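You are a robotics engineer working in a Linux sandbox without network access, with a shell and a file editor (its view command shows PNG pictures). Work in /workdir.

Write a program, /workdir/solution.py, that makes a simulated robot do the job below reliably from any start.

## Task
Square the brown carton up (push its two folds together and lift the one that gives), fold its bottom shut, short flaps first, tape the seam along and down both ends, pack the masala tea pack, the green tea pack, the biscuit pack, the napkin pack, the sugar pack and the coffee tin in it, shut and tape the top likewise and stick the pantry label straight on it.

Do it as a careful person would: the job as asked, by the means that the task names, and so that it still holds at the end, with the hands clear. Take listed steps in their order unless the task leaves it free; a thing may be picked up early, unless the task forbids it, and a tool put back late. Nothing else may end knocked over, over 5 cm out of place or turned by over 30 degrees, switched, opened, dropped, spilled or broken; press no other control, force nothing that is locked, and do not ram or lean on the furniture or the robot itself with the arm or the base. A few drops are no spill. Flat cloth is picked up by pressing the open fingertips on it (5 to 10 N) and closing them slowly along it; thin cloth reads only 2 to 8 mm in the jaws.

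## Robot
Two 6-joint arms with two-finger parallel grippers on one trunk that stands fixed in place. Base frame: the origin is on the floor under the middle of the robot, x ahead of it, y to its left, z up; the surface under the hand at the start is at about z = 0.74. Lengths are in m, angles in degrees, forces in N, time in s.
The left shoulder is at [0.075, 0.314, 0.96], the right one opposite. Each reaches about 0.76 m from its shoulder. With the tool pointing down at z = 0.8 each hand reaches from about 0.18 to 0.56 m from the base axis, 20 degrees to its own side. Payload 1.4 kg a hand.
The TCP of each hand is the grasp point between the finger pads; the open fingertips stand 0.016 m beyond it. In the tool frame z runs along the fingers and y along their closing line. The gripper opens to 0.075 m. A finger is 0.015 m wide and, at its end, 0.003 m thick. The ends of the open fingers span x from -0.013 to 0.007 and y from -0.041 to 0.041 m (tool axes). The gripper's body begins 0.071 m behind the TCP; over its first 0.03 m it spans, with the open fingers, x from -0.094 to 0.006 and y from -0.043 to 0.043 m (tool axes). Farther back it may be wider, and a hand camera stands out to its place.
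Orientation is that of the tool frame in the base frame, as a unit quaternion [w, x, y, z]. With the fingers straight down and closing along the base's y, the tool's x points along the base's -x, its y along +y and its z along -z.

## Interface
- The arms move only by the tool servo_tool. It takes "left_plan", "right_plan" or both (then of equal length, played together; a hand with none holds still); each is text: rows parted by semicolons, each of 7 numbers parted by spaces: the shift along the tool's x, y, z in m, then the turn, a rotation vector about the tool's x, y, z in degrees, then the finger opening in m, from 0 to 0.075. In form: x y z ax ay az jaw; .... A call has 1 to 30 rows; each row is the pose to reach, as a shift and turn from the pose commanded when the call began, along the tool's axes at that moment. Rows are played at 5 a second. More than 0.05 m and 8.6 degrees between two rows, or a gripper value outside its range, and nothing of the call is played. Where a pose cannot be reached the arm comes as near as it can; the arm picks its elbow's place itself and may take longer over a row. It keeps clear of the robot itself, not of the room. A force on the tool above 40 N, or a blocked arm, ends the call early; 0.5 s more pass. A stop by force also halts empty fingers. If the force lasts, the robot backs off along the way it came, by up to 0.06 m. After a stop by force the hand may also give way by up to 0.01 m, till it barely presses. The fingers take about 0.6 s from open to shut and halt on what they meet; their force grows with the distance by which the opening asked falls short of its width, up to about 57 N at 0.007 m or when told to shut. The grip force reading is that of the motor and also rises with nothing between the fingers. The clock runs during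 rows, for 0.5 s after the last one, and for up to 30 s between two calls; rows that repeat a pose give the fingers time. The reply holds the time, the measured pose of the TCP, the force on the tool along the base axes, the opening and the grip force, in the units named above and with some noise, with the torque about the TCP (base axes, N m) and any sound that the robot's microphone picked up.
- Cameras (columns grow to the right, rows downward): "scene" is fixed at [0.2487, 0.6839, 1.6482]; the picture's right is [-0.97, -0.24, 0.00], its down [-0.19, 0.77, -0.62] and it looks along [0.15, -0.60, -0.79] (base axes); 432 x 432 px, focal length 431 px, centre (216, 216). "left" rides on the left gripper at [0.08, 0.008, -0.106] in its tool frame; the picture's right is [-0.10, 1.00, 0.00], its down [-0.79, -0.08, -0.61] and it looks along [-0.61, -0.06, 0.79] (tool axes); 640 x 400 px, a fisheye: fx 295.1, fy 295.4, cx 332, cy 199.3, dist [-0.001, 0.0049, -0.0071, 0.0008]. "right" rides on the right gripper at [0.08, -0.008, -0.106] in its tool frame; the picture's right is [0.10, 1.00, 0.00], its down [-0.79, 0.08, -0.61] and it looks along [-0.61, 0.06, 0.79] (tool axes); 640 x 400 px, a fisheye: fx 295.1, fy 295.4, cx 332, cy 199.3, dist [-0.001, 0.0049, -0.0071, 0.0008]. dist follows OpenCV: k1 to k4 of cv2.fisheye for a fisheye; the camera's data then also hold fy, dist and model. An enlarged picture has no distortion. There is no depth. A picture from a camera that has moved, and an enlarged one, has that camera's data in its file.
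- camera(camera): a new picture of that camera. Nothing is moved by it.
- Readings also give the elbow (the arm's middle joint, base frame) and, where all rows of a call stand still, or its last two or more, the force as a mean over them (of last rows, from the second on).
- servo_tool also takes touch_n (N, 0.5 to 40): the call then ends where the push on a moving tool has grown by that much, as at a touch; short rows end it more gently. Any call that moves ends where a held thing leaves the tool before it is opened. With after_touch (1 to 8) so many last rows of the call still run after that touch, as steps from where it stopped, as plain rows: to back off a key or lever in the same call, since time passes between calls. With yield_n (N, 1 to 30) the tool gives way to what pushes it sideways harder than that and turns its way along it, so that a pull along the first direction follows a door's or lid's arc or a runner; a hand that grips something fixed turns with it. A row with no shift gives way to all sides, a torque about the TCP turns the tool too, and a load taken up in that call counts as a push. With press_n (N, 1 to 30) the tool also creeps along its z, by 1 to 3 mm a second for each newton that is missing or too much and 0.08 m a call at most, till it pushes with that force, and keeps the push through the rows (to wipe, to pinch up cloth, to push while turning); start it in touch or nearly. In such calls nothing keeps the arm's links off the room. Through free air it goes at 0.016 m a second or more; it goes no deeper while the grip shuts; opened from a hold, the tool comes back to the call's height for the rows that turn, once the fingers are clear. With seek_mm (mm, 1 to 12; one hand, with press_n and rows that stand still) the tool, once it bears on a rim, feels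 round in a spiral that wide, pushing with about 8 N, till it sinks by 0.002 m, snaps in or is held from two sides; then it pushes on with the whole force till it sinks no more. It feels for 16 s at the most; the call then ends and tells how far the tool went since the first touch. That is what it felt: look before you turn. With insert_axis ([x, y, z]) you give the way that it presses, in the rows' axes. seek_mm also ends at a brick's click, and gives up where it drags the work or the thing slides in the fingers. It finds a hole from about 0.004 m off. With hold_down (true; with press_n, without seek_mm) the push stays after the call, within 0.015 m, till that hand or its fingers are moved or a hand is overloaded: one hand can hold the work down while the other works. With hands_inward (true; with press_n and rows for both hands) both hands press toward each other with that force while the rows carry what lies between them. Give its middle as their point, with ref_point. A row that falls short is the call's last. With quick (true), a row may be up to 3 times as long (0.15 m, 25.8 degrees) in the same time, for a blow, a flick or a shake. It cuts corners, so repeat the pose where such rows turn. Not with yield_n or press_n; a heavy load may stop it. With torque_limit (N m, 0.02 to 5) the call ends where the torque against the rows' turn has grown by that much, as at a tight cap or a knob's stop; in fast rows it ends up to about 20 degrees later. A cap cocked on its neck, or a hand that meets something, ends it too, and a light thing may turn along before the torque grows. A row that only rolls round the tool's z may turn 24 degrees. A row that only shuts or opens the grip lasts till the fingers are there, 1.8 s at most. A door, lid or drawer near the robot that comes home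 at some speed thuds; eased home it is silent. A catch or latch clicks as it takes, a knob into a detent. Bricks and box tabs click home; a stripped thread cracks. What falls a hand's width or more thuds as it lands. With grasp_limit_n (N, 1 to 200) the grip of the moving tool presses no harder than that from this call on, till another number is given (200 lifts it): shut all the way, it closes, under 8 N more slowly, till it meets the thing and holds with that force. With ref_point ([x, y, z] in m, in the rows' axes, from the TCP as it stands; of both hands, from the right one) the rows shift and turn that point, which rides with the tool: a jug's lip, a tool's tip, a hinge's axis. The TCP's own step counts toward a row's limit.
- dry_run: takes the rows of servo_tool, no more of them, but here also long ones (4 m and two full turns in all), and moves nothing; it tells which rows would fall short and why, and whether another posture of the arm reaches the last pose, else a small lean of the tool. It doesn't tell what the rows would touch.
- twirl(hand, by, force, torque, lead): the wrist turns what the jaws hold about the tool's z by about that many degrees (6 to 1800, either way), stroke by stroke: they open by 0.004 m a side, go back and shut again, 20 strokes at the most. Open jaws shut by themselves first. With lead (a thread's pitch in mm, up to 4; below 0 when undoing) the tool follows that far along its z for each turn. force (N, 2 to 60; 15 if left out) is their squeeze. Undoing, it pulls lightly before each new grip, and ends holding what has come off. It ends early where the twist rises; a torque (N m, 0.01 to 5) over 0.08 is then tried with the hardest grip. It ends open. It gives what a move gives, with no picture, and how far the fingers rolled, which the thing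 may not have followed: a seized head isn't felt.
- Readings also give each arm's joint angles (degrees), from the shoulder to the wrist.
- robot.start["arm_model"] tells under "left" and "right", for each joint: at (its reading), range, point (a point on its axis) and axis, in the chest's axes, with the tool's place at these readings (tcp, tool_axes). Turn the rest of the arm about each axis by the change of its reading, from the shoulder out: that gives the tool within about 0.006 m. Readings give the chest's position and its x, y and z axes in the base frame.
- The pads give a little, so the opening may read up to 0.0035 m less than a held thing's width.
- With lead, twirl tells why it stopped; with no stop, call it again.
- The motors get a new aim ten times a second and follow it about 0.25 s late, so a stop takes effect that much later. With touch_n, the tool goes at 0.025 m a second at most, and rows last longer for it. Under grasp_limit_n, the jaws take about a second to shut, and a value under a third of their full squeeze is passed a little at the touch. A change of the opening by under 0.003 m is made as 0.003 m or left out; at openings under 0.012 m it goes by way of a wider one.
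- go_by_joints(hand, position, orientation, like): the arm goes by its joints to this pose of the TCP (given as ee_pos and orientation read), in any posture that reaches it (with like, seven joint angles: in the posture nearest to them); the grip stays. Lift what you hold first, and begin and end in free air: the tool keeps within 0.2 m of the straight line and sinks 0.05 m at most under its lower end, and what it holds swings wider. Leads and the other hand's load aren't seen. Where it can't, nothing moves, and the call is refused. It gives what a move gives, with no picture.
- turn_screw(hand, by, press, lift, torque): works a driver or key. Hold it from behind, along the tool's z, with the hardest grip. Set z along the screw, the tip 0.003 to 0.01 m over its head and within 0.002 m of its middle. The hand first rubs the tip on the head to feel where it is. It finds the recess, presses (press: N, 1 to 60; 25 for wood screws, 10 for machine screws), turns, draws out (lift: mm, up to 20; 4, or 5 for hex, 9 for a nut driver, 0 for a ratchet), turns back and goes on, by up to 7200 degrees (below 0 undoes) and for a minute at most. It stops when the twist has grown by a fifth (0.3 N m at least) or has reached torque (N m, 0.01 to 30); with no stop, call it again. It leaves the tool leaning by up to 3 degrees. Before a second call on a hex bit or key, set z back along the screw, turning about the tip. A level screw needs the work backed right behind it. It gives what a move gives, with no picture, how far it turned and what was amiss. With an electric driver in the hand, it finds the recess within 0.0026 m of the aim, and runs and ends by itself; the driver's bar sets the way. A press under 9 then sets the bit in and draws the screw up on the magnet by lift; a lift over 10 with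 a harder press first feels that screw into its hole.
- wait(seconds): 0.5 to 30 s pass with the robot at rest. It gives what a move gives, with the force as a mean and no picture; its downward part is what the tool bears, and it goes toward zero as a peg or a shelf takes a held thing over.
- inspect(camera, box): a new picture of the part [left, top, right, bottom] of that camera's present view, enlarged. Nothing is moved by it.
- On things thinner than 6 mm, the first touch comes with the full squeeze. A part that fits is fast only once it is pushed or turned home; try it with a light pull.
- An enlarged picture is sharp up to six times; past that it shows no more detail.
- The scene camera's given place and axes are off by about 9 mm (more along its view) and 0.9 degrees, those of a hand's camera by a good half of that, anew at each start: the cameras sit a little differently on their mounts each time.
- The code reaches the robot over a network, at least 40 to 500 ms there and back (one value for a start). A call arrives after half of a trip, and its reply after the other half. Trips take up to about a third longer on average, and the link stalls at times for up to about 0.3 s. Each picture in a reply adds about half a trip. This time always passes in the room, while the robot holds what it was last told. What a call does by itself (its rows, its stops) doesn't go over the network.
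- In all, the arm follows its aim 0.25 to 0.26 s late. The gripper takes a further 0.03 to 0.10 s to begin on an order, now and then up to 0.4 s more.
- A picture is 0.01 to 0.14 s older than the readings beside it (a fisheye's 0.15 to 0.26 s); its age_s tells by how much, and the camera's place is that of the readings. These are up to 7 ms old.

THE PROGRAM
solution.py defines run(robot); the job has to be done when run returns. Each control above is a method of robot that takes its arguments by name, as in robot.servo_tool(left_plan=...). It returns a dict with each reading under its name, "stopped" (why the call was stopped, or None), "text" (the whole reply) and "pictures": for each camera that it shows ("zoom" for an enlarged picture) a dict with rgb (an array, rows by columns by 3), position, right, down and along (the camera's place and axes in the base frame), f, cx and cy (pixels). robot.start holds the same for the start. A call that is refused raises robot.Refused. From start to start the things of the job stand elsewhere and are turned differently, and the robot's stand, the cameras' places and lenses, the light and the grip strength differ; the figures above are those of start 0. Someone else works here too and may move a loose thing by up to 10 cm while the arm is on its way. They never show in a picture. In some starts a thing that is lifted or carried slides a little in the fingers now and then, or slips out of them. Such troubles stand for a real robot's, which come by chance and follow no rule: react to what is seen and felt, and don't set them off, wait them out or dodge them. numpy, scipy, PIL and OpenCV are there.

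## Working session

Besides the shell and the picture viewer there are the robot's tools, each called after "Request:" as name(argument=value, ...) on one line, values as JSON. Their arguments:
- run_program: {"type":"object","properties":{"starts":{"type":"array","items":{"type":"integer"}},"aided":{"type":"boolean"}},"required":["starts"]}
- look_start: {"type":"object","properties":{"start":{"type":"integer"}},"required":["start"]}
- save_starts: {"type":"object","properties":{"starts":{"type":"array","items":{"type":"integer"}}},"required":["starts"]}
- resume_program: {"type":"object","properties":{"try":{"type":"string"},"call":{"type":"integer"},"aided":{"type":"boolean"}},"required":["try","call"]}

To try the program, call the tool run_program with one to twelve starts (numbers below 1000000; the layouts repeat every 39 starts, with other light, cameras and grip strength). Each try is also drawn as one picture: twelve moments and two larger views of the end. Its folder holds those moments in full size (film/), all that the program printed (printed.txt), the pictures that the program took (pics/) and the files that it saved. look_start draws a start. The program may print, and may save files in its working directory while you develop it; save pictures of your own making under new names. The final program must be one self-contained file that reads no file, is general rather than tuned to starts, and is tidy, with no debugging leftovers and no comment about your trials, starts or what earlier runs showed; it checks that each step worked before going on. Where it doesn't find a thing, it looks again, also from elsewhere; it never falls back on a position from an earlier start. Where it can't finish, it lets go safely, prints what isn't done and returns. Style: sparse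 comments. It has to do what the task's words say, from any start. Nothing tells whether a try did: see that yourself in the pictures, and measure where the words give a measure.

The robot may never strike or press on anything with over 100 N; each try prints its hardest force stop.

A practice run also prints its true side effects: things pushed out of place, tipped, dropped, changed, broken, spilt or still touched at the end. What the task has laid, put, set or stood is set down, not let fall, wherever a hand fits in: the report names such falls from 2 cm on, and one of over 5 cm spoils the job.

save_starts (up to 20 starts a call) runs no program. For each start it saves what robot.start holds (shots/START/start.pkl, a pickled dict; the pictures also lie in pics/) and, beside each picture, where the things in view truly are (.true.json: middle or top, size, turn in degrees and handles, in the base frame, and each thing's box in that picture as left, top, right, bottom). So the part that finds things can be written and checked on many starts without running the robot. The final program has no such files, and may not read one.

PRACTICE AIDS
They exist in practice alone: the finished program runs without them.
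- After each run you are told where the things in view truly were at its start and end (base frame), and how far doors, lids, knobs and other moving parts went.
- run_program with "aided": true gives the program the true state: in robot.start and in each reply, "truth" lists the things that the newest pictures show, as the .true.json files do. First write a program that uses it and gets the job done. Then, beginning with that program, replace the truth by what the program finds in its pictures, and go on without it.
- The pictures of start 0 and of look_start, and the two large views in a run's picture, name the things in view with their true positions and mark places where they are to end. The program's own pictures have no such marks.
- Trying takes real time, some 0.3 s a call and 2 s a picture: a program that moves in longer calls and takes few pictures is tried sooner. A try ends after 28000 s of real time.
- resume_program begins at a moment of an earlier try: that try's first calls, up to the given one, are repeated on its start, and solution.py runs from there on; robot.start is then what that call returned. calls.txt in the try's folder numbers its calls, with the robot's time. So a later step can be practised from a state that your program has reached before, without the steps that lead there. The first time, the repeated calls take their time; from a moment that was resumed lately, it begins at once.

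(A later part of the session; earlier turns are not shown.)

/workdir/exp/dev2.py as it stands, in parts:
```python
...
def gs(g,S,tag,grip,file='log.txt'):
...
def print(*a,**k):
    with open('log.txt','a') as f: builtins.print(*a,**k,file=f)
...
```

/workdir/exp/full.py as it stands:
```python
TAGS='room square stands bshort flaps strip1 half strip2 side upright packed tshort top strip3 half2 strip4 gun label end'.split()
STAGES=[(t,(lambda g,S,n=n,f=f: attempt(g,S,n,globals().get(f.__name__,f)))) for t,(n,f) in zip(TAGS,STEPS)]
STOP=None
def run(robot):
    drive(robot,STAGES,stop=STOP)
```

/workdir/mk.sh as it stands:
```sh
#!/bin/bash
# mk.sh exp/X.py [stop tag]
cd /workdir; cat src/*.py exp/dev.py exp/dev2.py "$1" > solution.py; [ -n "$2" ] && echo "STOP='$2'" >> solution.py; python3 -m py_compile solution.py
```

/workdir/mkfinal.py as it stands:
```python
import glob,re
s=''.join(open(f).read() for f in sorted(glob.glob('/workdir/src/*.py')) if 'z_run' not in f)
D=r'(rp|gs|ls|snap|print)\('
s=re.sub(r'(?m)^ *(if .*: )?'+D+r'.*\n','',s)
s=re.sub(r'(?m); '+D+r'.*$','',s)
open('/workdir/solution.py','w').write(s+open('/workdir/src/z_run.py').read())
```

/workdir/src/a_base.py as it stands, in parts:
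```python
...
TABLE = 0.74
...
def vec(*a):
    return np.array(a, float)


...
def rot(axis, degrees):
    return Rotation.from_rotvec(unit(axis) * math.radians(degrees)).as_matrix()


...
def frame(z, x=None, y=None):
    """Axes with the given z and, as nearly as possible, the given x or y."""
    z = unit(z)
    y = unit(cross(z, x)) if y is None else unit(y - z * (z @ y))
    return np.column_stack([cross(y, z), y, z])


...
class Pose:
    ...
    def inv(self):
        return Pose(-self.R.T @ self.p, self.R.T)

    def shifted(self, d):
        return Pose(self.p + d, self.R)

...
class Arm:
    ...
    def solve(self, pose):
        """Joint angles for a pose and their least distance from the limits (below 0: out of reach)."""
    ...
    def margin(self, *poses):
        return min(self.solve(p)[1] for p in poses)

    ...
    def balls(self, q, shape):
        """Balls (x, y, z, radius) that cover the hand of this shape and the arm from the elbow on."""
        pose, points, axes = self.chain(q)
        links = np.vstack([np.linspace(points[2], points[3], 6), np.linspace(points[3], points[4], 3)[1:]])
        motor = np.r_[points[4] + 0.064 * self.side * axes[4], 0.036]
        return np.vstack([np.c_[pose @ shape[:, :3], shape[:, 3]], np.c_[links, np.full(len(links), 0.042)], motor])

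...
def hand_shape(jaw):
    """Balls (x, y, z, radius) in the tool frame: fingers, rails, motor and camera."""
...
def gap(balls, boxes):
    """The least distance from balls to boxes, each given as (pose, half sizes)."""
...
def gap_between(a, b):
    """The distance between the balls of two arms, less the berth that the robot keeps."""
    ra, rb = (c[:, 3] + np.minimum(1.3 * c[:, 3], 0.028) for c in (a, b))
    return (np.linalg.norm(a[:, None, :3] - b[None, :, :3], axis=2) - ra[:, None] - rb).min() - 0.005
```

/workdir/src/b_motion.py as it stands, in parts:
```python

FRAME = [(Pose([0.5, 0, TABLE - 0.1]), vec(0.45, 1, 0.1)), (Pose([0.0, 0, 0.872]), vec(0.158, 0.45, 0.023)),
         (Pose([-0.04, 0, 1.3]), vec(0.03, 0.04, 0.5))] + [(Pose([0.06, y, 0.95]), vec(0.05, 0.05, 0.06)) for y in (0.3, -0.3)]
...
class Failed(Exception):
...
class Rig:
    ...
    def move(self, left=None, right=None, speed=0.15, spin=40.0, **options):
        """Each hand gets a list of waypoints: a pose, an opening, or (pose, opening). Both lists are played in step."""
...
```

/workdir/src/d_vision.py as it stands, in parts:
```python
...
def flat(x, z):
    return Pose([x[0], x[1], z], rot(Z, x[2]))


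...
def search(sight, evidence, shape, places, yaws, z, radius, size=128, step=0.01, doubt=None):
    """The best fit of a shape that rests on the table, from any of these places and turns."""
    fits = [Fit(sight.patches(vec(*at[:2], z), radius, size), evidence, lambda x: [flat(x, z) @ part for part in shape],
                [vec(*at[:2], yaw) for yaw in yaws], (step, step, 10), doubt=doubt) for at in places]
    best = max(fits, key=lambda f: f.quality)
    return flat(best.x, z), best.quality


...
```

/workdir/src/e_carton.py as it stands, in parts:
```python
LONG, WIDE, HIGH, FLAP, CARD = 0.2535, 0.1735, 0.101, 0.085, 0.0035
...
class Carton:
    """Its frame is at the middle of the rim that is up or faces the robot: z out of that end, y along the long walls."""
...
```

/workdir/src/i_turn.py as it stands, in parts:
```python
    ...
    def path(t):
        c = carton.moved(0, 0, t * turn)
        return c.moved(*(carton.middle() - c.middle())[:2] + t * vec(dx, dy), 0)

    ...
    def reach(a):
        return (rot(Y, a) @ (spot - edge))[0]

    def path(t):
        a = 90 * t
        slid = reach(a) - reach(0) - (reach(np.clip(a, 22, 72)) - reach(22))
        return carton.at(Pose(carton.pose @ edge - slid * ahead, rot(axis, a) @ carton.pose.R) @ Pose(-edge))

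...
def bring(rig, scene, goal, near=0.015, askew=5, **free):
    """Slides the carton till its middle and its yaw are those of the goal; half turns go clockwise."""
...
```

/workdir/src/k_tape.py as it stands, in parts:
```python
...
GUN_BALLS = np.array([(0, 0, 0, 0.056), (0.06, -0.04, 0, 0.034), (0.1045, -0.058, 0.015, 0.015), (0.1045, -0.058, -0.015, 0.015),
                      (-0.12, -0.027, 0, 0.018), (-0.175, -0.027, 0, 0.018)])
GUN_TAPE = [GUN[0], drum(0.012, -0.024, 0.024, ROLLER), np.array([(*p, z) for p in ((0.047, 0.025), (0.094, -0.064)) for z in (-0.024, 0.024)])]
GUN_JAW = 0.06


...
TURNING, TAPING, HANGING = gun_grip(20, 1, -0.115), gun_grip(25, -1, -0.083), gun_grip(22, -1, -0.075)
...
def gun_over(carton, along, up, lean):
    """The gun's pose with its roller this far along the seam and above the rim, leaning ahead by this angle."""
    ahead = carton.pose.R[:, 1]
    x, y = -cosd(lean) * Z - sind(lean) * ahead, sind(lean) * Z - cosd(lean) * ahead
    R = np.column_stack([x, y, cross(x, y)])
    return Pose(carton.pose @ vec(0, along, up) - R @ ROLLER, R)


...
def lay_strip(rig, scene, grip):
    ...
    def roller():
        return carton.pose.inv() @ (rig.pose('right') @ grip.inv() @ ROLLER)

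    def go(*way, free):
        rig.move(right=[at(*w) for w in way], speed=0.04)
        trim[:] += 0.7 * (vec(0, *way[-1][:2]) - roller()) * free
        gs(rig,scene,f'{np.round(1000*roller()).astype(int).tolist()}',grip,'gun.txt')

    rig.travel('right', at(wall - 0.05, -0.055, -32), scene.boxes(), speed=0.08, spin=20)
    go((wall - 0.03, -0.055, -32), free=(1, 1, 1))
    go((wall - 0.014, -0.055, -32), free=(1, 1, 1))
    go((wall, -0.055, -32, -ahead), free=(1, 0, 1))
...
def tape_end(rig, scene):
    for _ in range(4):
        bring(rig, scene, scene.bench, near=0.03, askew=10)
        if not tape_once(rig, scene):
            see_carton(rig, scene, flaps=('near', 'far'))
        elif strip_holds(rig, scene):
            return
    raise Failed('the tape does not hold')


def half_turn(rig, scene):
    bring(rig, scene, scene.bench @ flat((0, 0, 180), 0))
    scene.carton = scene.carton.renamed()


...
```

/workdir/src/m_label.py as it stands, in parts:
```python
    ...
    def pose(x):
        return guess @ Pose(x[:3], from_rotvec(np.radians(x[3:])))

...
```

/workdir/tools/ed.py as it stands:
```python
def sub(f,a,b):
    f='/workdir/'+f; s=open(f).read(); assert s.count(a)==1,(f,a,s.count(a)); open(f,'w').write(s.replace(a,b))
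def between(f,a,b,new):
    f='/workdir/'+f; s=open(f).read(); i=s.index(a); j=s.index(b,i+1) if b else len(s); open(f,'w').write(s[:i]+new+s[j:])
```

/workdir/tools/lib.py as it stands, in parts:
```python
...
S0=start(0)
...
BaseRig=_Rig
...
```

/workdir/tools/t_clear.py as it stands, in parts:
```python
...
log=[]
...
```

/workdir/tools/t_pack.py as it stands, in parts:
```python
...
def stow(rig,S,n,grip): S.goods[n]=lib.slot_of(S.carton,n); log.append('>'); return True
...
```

View /workdir/runs/103_start18/film.png

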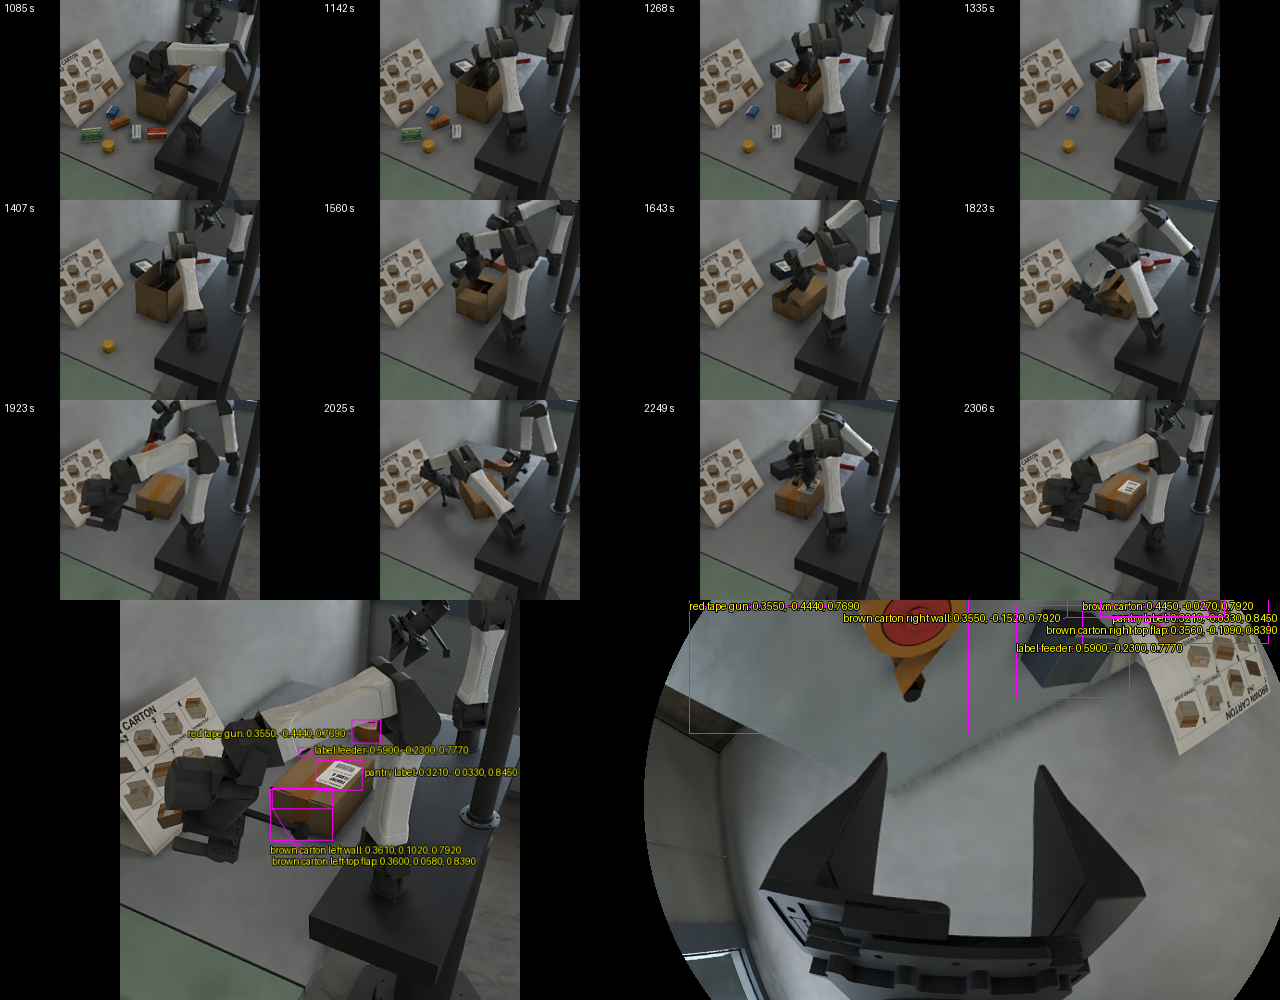

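```bash
cd /workdir && awk '$1>=785 && $1<=803' runs/103_start18/trace.txt | cut -c1-170; head -12 runs/103_start18/gun.txt | cut -c1-170; grep -E "^(79[0-9]) " runs/103_start18/calls.txt | cut -c1-260
```

```text
785 t1701 tape_once>take_gun r[344,-488,823]F[1,-1,-6]w22 M [0.352, 0.002, 0.791] rv [123, -9, 123] th 90 bt=53 fb=90 ft=53 lt=88 rt=88
786 t1705 tape_once>travel r[342,-403,961]F[1,-2,-3]w22 M [0.352, 0.002, 0.791] rv [123, -9, 123] th 90 bt=53 fb=90 ft=53 lt=88 rt=88
787 t1710 tape_once>travel r[301,-331,1025]F[1,0,-4]w22 M [0.352, 0.002, 0.791] rv [123, -8, 123] th 90 bt=53 fb=90 ft=53 lt=88 rt=88
788 t1713 see_grip>travel l[242,-135,1003]F[-1,5,-2]w74 M [0.352, 0.002, 0.792] rv [123, -8, 123] th 90 bt=53 fb=90 ft=53 lb=90 lt=88 rt=88
791 t1716 hold_flaps>travel l[362,79,945]F[-3,1,-1]w74 M [0.352, 0.002, 0.791] rv [123, -9, 123] th 90 bt=53 ft=53 lt=88 rt=88
792 t1720 tape_once>hold_flaps l[360,85,860]F[-1,2,15]w64 M [0.352, 0.002, 0.791] rv [123, -9, 123] th 90 bt=90 ft=90 lt=90 rt=90
793 t1722 lay_strip>travel r[314,-312,961]F[0,0,-3]w22 M [0.352, 0.002, 0.791] rv [123, -9, 123] th 90 bt=90 ft=90 lt=90 rt=90
794 t1724 lay_strip>go r[317,-289,965]F[-1,0,-2]w22 M [0.352, 0.002, 0.791] rv [123, -9, 123] th 90 bt=90 ft=90 lt=90 rt=90
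795 t1727 lay_strip>go r[309,-270,994]F[1,-1,-4]w22 M [0.352, 0.002, 0.791] rv [123, -9, 123] th 90 bt=90 ft=90 lt=90 rt=90
796 t1732 lay_strip>go r[252,-261,909]F[0,-1,-7]w22 M [0.352, 0.002, 0.791] rv [123, -9, 123] th 90 bt=90 ft=90 lt=90 rt=90
797 t1736 lay_strip>go r[411,-249,858]F[2,0,-3]w22 M [0.339, 0.005, 0.791] rv [119, -16, 120] th 90 bt=84 ft=84 lt=89 rt=89
798 t1737 lay_strip>go r[411,-249,864]F[3,0,-2]w22 M [0.339, 0.005, 0.791] rv [119, -16, 120] th 90 bt=84 ft=84 lt=89 rt=89
799 t1741 lay_strip>go r[316,-213,1004]F[3,1,-5]w22 M [0.329, 0.009, 0.791] rv [117, -20, 117] th 90 bt=82 ft=84 lt=89 rt=89
800 t1743 lay_strip>go r[237,-203,949]F[3,-1,-1]w22 M [0.329, 0.009, 0.791] rv [117, -20, 117] th 90 bt=84 ft=90 lt=90 rt=90
801 t1746 lay_strip>go r[271,-151,1008]F[1,0,4]w22 M [0.329, 0.009, 0.791] rv [117, -20, 117] th 90 bt=83 ft=90 lt=90 rt=90
802 t1748 lay_strip>go r[325,-132,1010]F[-1,-1,6]w22 M [0.329, 0.009, 0.791] rv [117, -20, 117] th 90 bt=84 ft=90 lt=90 rt=90
803 t1750 lay_strip>go r[337,-95,1009]F[-1,-2,9]w22 M [0.329, 0.009, 0.791] rv [117, -20, 117] th 90 bt=84 ft=90 lt=90 rt=90
  [23, -169, -12] a22 tcp[-76, -25, 0] true[29, -170, -14] C[350, 2, 843] F [-1, 0, -2]  
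  [27, -148, 23] a22 tcp[-78, -25, -1] true[33, -147, 20] C[350, 2, 843] F [1, -1, -4]  
  [-84, -158, -69] a22 tcp[-73, -23, 1] true[-76, -158, -71] C[350, 2, 843] F [0, -1, -7]  right hand out of reach, approached as far as the arm can: row 18 (row 18: the 
  [94, -89, -89] a19 tcp[-71, -18, 5] true[107, -86, -82] C[342, 3, 843] F [2, 0, -3] rip, snap stopped in row 17 (right hand): the force on the tool passed its limit at 
  [97, -88, -82] a19 tcp[-75, -24, 4] true[106, -87, -82] C[342, 3, 843] F [3, 0, -2]  right hand out of reach, approached as far as the arm can: row 2 (row 2: joint 4 at
  [-86, -66, 11] a20 tcp[-71, -24, 2] true[-66, -68, 15] C[335, 5, 843] F [3, -1, -1]  right hand out of reach, approached as far as the arm can: row 9 (row 9: the arm wo
  [-68, -83, 4] a21 tcp[-67, -19, 1] true[-48, -76, 14] C[335, 5, 843] F [1, 0, 4]  
  [-10, -73, -2] a1 tcp[-65, -20, -1] true[-48, -76, 17] C[335, 5, 843] F [-1, -1, 6]  
  [-2, -45, -6] a-2 tcp[-63, -21, -2] true[-49, -48, 18] C[335, 5, 843] F [-1, -2, 9]  
  [-3, -6, -8] a-4 tcp[-63, -22, -2] true[-55, -9, 19] C[335, 5, 843] F [0, -2, 8]  
  [-3, 34, -10] a-4 tcp[-62, -22, -2] true[-56, 32, 19] C[335, 5, 843] F [0, -3, 7]  
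  [-2, 63, -11] a-6 tcp[-61, -22, -3] true[-59, 59, 20] C[335, 5, 843] F [1, -4, 8]  
790 1713.0 s camera
791 1716.0 s servo_tool
792 1719.7 s servo_tool
793 1722.3 s servo_tool
794 1724.3 s servo_tool
795 1727.3 s servo_tool
796 1731.7 s servo_tool
797 1735.8 s servo_tool
798 1736.8 s servo_tool
799 1740.7 s servo_tool
```

```bash
cd /workdir && cat > tools/t_strip.py <<'EOF'
import sys; sys.path.insert(0,'/workdir/tools')
from lib import *
class Rb: start=S0
g=BaseRig(Rb); A=g.arm['right']
print(A.lo,A.hi)
wall,top=-LONG/2-.0137,.016
way=[(wall-.05,-.055,-32),(wall,-.055,-32),(wall,.01,-28),(-.1,top,-15),(0,top,-8),(.15,-.02,-10),(.17,.05,-8)]
for shut in (False,True):
  print('shut',shut)
  for x in (.33,.35,.37,.39,.41):
    row=[]
    for y in (-.03,0):
      for yaw in (-10,-5,0,5,10,15):
        C=Carton(Pose(0*Z),shut=shut); C.pose=flat((x,y,yaw),TABLE+C.depth)
        ms=[A.solve(gun_over(C,*w)@HANGING)[1] for w in way]
        row.append(f'{min(ms):4.0f}@{np.argmin(ms)}')
      row.append('|')
    print(x,*row)
C.pose=flat((.35,-.03,0),TABLE+C.depth)
for w in way: print(w,A.solve(gun_over(C,*w)@HANGING)[0].round())
EOF
python3 tools/t_strip.py
```

```text
[-148.  -88.    2.  -88.    2. -118.] [173. 118. 175.  88. 178. 118.]
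shut False
0.33   11@6   18@1   20@1   23@1   27@1   32@1 |  -17@6    5@6   19@1   22@1   26@1   31@1 |
0.35   10@6   19@1   22@1   25@1   30@1   36@1 |  -17@6    4@6   21@1   24@1   29@1   34@1 |
0.37    7@6   20@1   24@1   28@1   33@1   39@1 |  -19@6    1@6   20@6   27@1   32@1   37@1 |
0.39    4@6   22@1   26@1   31@1   37@1   43@0 |  -23@6   -3@6   16@6   30@1   35@1   41@1 |
0.41   -1@6   17@6   29@1   34@1   40@1   44@0 |  -28@6   -8@6   10@6   27@6   39@1   45@1 |
shut True
0.33   -2@1   -1@1    3@1    8@1   14@1   20@1 |   -2@1   -1@1    2@1    6@1   12@1   18@1 |
0.35   -2@1    1@1    6@1   11@1   17@1   24@1 |   -2@1    0@1    4@1   10@1   16@1   22@1 |
0.37   -0@1    4@1    9@1   15@1   21@1   28@1 |   -0@1    3@1    8@1   13@1   20@1   26@1 |
0.39    2@1    7@1   12@1   19@1   25@1   32@1 |    2@0    6@1   11@1   17@1   24@1   31@1 |
0.41    5@1   10@1   16@1   23@1   30@1   37@1 |    5@0   10@1   15@1   21@1   28@1   35@1 |
(-0.19045, -0.055, -32) [-31. -20. 165. -30.  50.  17.]
(-0.14045, -0.055, -32) [-16. -27. 169. -32.  63.  24.]
(-0.14045, 0.01, -28) [-11. -41. 155.  -3.  70.  22.]
(-0.1, 0.016, -15) [ 23. -39. 146.   5. 106.  22.]
(0, 0.016, -8) [ 51. -17. 130.   8. 134.  31.]
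(0.15, -0.02, -10) [ 65.  13. 108.   8. 144.  44.]
(0.17, 0.05, -8) [ 67.  17.  86.  29. 146.  45.]
```

```bash
cd /workdir && grep -h "^STOP" runs/095_*/log.txt | cut -c1-230; grep -h "label plan" runs/095_*/log.txt; cat > /tmp/t.py <<'EOF'
import sys; sys.path.insert(0,'/workdir/tools')
from lib import *
class Rb: start=S0
g=BaseRig(Rb); A=g.arm['left']
for shut in (False,True):
  for x in (.35,.39,.42):
    row=[]
    for yaw in (0,5,10,15,20):
        C=Carton(Pose(0*Z),shut=shut); C.pose=flat((x,-.03,yaw),TABLE+C.depth)
        R = C.pose.R @ rot(X, -45) @ frame(-Z, x=Y)
        ps=[Pose(C.pose @ vec(0, 0.075, up) - R @ vec(0.007, 0, 0.016), R) for up in (.085,0)]
        b=g.arm['right'].balls(g.arm['right'].solve(gun_over(C,-.035,.016,-10)@HANGING)[0],np.vstack([hand_shape(.022),np.c_[HANGING.inv() @ GUN_BALLS[:, :3], GUN_BALLS[:, 3]]]))
        row.append(f'{A.margin(*ps):4.0f}/{1000*gap_between(b,A.balls(A.solve(ps[1])[0],hand_shape(.045))):.0f}')
    print(shut,x,*row)
EOF
python3 /tmp/t.py
```

```text
STOP c702 ['fold_top', 'fold_far_over', 'crease_flap'] stopped in row 2 (left hand): the arm was blocked (hand on something outside); the commanded pose is now the measured one [[31, 9, 132, -27, 66, -1]]
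STOP c734 ['fold_top', 'fold_far_over', 'crease_flap'] stopped in row 2 (left hand): the arm was blocked (hand on something outside); the commanded pose is now the measured one [[32, 10, 130, -26, 68, -1]]
STOP c257 ['clear', 'w', 'pick'] stopped in row 4 (right hand): the held thing left the tool; the commanded pose is now the measured one [[2, 64, 48, 58, 87, 76]]
STOP c648 ['pack', 'w', 'stow'] stopped in row 7 (left hand): the arm was blocked (forearm on something outside); the commanded pose is now the measured one [[53, 78, 20, 87, 97, -45]]
STOP c649 ['pack', 'w', 'stow'] stopped in row 11 (left hand): the arm was blocked (forearm on something outside); the commanded pose is now the measured one [[53, 79, 18, 88, 98, -46]]
STOP c650 ['pack', 'w', 'stow'] stopped in row 11 (left hand): the arm was blocked (forearm on something outside); the commanded pose is now the measured one [[53, 79, 20, 87, 98, -46]]
STOP c651 ['pack', 'w', 'stow'] stopped in row 11 (left hand): the arm was blocked (forearm on something outside); the commanded pose is now the measured one [[53, 78, 21, 87, 98, -46]]
STOP c652 ['pack', 'w', 'stow'] stopped in row 13 (left hand): the arm was blocked (forearm on something outside); the commanded pose is now the measured one [[53, 78, 21, 87, 98, -46]]
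STOP c825 ['fold_top', 'fold_far_over', 'crease_flap'] stopped in row 1 (left hand): the arm was blocked (hand on something outside); the commanded pose is now the measured one [[35, 9, 132, -28, 69, -13]]
STOP c827 ['fold_top', 'fold_far_over', 'press_flaps'] stopped in row 2 (left hand): the arm was blocked (hand on something outside); the commanded pose is now the measured one [[35, 12, 114, 10, 61, -52]]
STOP c940 ['crease_flap', 'meet', 'travel'] left hand out of reach, : row 26 (row 26: the arm would meet the robot's body; short by 0.028 m and 5.0 degrees) [[74, 5, 154, -59, 117, -15]]
STOP c942 ['fold_top', 'fold_pair', 'crease_flap'] left hand out of reach, : row 1 (row 1: the arm would meet the robot's body; short by 0.012 m and 2.0 degrees) [[74, 5, 154, -60, 117, -15], [45, 37, 68, 67, 119, -61]]
STOP c943 ['fold_top', 'fold_pair', 'crease_flap'] left hand out of reach, : row 1 (row 1: the arm would meet the robot's body; short by 0.011 m and 2.0 degrees) [[74, 5, 154, -59, 117, -15], [45, 37, 69, 67, 119, -61]]
STOP c944 ['fold_top', 'fold_pair', 'crease_flap'] left hand out of reach, : row 1 (row 1: the arm would meet the robot's body; short by 0.014 m and 3.0 degrees) [[74, 5, 154, -60, 117, -15], [46, 37, 71, 65, 119, -61]]
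STOP c478 ['pack', 'w', 'pick'] left hand out of reach, : row 3 (row 3: the arm would meet the robot's body; short by 0.014 m and 0.0 degrees) [[35, 8, 145, 29, 115, 95]]
STOP c483 ['pack', 'w', 'pick'] left hand out of reach, : row 2 (row 2: the arm would meet the robot's body; short by 0.006 m and 0.0 degrees) [[36, 8, 145, 30, 115, 96]]
STOP c488 ['pack', 'w', 'pick'] left hand out of reach, : row 2 (row 2: the arm would meet the robot's body; short by 0.009 m and 0.0 degrees) [[35, 6, 146, 30, 115, 93]]
STOP c746 ['drive', 'tape_end', 'take_gun'] stopped in row 6 (right hand): the held thing left the tool; the commanded pose is now the measured one [[-35, 56, 65, 55, 62, 97]]
label plan 0 (25, 0, 1) 1
label plan -7 (18, 30, 1) -1
False 0.35   33/49   38/49   43/49   46/49   49/49
False 0.39   29/49   35/49   40/49   44/49   48/49
False 0.42   25/49   32/49   37/49   42/49   46/49
True 0.35   50/49   48/49   44/49   41/49   38/49
True 0.39   48/49   51/49   54/49   50/49   46/49
True 0.42   44/49   50/49   53/49   57/49   53/49
```

```bash
cd /workdir && cat > /tmp/t.py <<'EOF'
import sys; sys.path.insert(0,'/workdir/tools')
from lib import *
import re,glob
class Rb: start=S0
g=BaseRig(Rb)
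seen=set()
for f in sorted(glob.glob('/workdir/runs/*/log.txt')):
  for l in open(f):
    if "meet the robot's body" in l and l.startswith('STOP'):
        m=re.search(r'(left|right) hand out of reach.*short by ([\d.]+) m.* (\[\[.*\]\])',l)
        if not m: continue
        qs=eval(m[3]); h=m[1]; q=np.array(qs[0 if h=='left' else -1],float)
        key=tuple((q/4).round())
        if key in seen: continue
        seen.add(key)
        b=g.arm[h].balls(q,hand_shape(0.0))
        ds=[[gap(b[i:i+1],[F]) for i in range(len(b))] for F in FRAME[1:]]
        print(f.split('/')[3],h,m[2],q.astype(int).tolist(),[(round(1000*min(d)),int(np.argmin(d))) for d in ds], len(b))
EOF
python3 /tmp/t.py
```

```text
095_start5 left 0.028 [74, 5, 154, -59, 117, -15] [(1, 54), (94, 51), (70, 59), (191, 36)] 64
095_start7 left 0.014 [35, 8, 145, 29, 115, 95] [(10, 54), (184, 54), (88, 58), (329, 54)] 64
095_start7 left 0.006 [36, 8, 145, 30, 115, 96] [(6, 54), (180, 54), (88, 58), (327, 54)] 64
095_start7 left 0.009 [35, 6, 146, 30, 115, 93] [(1, 54), (178, 54), (86, 58), (333, 54)] 64
103_start18 right 0.015 [7, -86, 173, 31, 93, 35] [(-17, 54), (195, 54), (450, 54), (-28, 62)] 64
103_start18 right 0.007 [57, -86, 170, 34, 138, 72] [(19, 54), (134, 54), (377, 54), (-23, 62)] 64
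```

```bash
cd /workdir && python3 - <<'EOF'
import sys; sys.path.insert(0,'tools')
from ed import *
sub('src/b_motion.py','vec(0.158, 0.45, 0.023)','vec(0.164, 0.45, 0.029)')
f='src/k_tape.py'
sub(f,'''        gs(rig,scene,f'{np.round(1000*roller()).astype(int).tolist()}',grip,'gun.txt')
''','''        gs(rig,scene,f'{np.round(1000*roller()).astype(int).tolist()}',grip,'gun.txt')
        if rig.ended or np.abs(trim).max() > 0.05:
            rig.move(right=[rig.pose('right'), rig.pose('right').shifted(0.06 * Z)], speed=0.06)
            raise Failed('the tape gun was held up')
''')
sub(f,"bring(rig, scene, scene.bench, near=0.03, askew=10)","bring(rig, scene, scene.bench @ TAPED_AT, near=0.025, askew=8)")
sub(f,"bring(rig, scene, scene.bench @ flat((0, 0, 180), 0))","bring(rig, scene, scene.bench @ TAPED_AT @ flat((0, 0, 180), 0))")
sub(f,"GUN_JAW = 0.06\n","GUN_JAW, TAPED_AT = 0.06, flat((0.01, 0, 7), 0)\n")
EOF
python3 tools/t_clear.py 2>&1 | grep -c FAIL; cat tools/t_pack.py; for f in runs/095_start{7,25,4}/gun.txt; do grep -c . $f; grep -E "reach|stop" $f | cut -c1-200; done
```

```text
0
import sys; sys.path.insert(0,'/workdir/tools')
from t_clear import *
import t_clear
def stow(rig,S,n,grip): S.goods[n]=lib.slot_of(S.carton,n); log.append('>'); return True
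lib.stow=stow
def one(s):
    S=fake(s); log.clear(); t0=time.time()
    try:
        make_room(g,S); log.append('||'); S.sheet=None; S.carton=Carton(S.stowage.shifted(.103*Z),shut=True); lib.pack(g,S)
    except Failed as e: log.append('FAIL '+str(e))
    k=log.index('||') if '||' in log else 0
    return f'{s} {time.time()-t0:.0f}s n={k} '+' '.join(log[k:k+22]).replace(' >','>')+(log[-1] if len(log)>k+22 else ''),(draw(S) if 'FAIL' in log[-1] else None)
if __name__=='__main__':
    import multiprocessing as mp
    with mp.Pool(2) as p: R=p.map(one,list(map(int,sys.argv[1:])) or range(39),1)
    for r,_ in R: print(r)
    bad=[i for _,i in R if i is not None]
    if bad: save(grid(bad,3))
78
79
78
```

```bash
cd /workdir && python3 - <<'EOF'
import sys; sys.path.insert(0,'tools')
from ed import *
sub('tools/t_pack.py',"def stow(rig,S,n,grip): S.goods[n]=lib.slot_of(S.carton,n); log.append('>'); return True\nlib.stow=stow","def stow(rig,S,n,grip): log.append('>'); return True\nlib.stow=stow; lib.push_aside=lambda *a:True; lib.see_carton=lib.bring=lambda *a,**k:None")
EOF
python3 tools/t_pack.py | sed -E 's/[a-z]{3}:l-?[0-9]+\/0>/+/g' | cut -c1-150; ./mk.sh exp/full.py
```

```text
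0 0s n=4 || mas:l10/0 + + + + sug:l30/0 + +
1 0s n=7 || + + + + + cof:l-10/0 +
2 0s n=4 || + gre:l-10/0 + + nap:l0/0 + sug:l-10/0 + +
3 0s n=5 || + gre:l0/0 + + + sug:l0/0 + +
4 0s n=6 || mas:l-20/0 + + bis:DRAGl0.16 bis:l20/12 + + sug:l-10/0 + +
5 0s n=3 || + + + + sug:l20/0 + +
6 0s n=3 || mas:l0/0 + + + + sug:l30/12 + +
7 0s n=2 || mas:l10/0 + + + + sug:l30/0 + +
8 0s n=5 || mas:l0/0 + + + + + +
9 0s n=4 || + + + nap:l0/0 + + +
10 0s n=2 || mas:l0/0 + + + nap:l30/0 + sug:l0/0 + +
11 0s n=3 || mas:l0/0 + + + + sug:l20/0 + cof:l30/0 +
12 0s n=4 || + + + + sug:l30/0 + +
13 1s n=4 || mas:DRAGl0.09 mas:DRAGl0.07 + + + + sug:l-10/12 + cof:l-10/0 +
14 0s n=3 || mas:l0/0 + gre:l-10/0 + bis:l20/0 + nap:l10/0 + sug:l30/0 + +
15 0s n=3 || + + + + sug:l20/0 + +
16 0s n=6 || mas:l0/0 + + + + sug:l-10/12 + cof:l30/0 +
17 0s n=5 || mas:l0/0 + + + nap:l10/0 + sug:l10/0 + +
18 0s n=4 || mas:l-20/0 + + + + + +
19 0s n=4 || + gre:l-30/-12 + bis:l-10/0 + nap:l10/0 + + +
20 0s n=4 || + gre:l0/0 + + + sug:l20/0 + cof:l-10/0 +
21 0s n=7 || + + + + + +
22 0s n=1 || mas:l-10/0 + + + nap:l10/0 + + +
23 0s n=4 || + + bis:l-20/12 + + sug:l30/0 + cof:l40/0 +
24 0s n=6 || + + + nap:l20/0 + + +
25 0s n=9 || + + + nap:l10/0 + + +
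26 0s n=6 || + + + + sug:l30/0 + +
27 0s n=4 || mas:l0/0 + + bis:l0/0 + + sug:l40/0 + +
28 0s n=2 || mas:l0/0 + + bis:l0/0 + + sug:l30/0 + +
29 0s n=5 || + gre:l20/0 + bis:l0/0 + + + cof:l30/0 +
30 0s n=8 || mas:l20/0 + gre:l20/0 + + nap:l0/0 + + +
31 0s n=3 || + + + nap:l40/-12 + + cof:l40/0 +
32 0s n=5 || + + bis:l40/0 + + sug:l10/0 + +
33 0s n=3 || mas:l0/0 + gre:l-20/0 + + + sug:l10/0 + cof:l30/0 +
34 0s n=5 || + + bis:l0/0 + + + +
35 0s n=4 || + gre:l0/0 + + nap:l30/0 + + cof:l20/0 +
36 0s n=6 || + + + + sug:l30/0 + cof:l30/0 +
37 0s n=7 || + gre:l0/0 + bis:l0/0 + + + cof:l30/0 +
38 0s n=7 || + + + + sug:l10/0 + +
```

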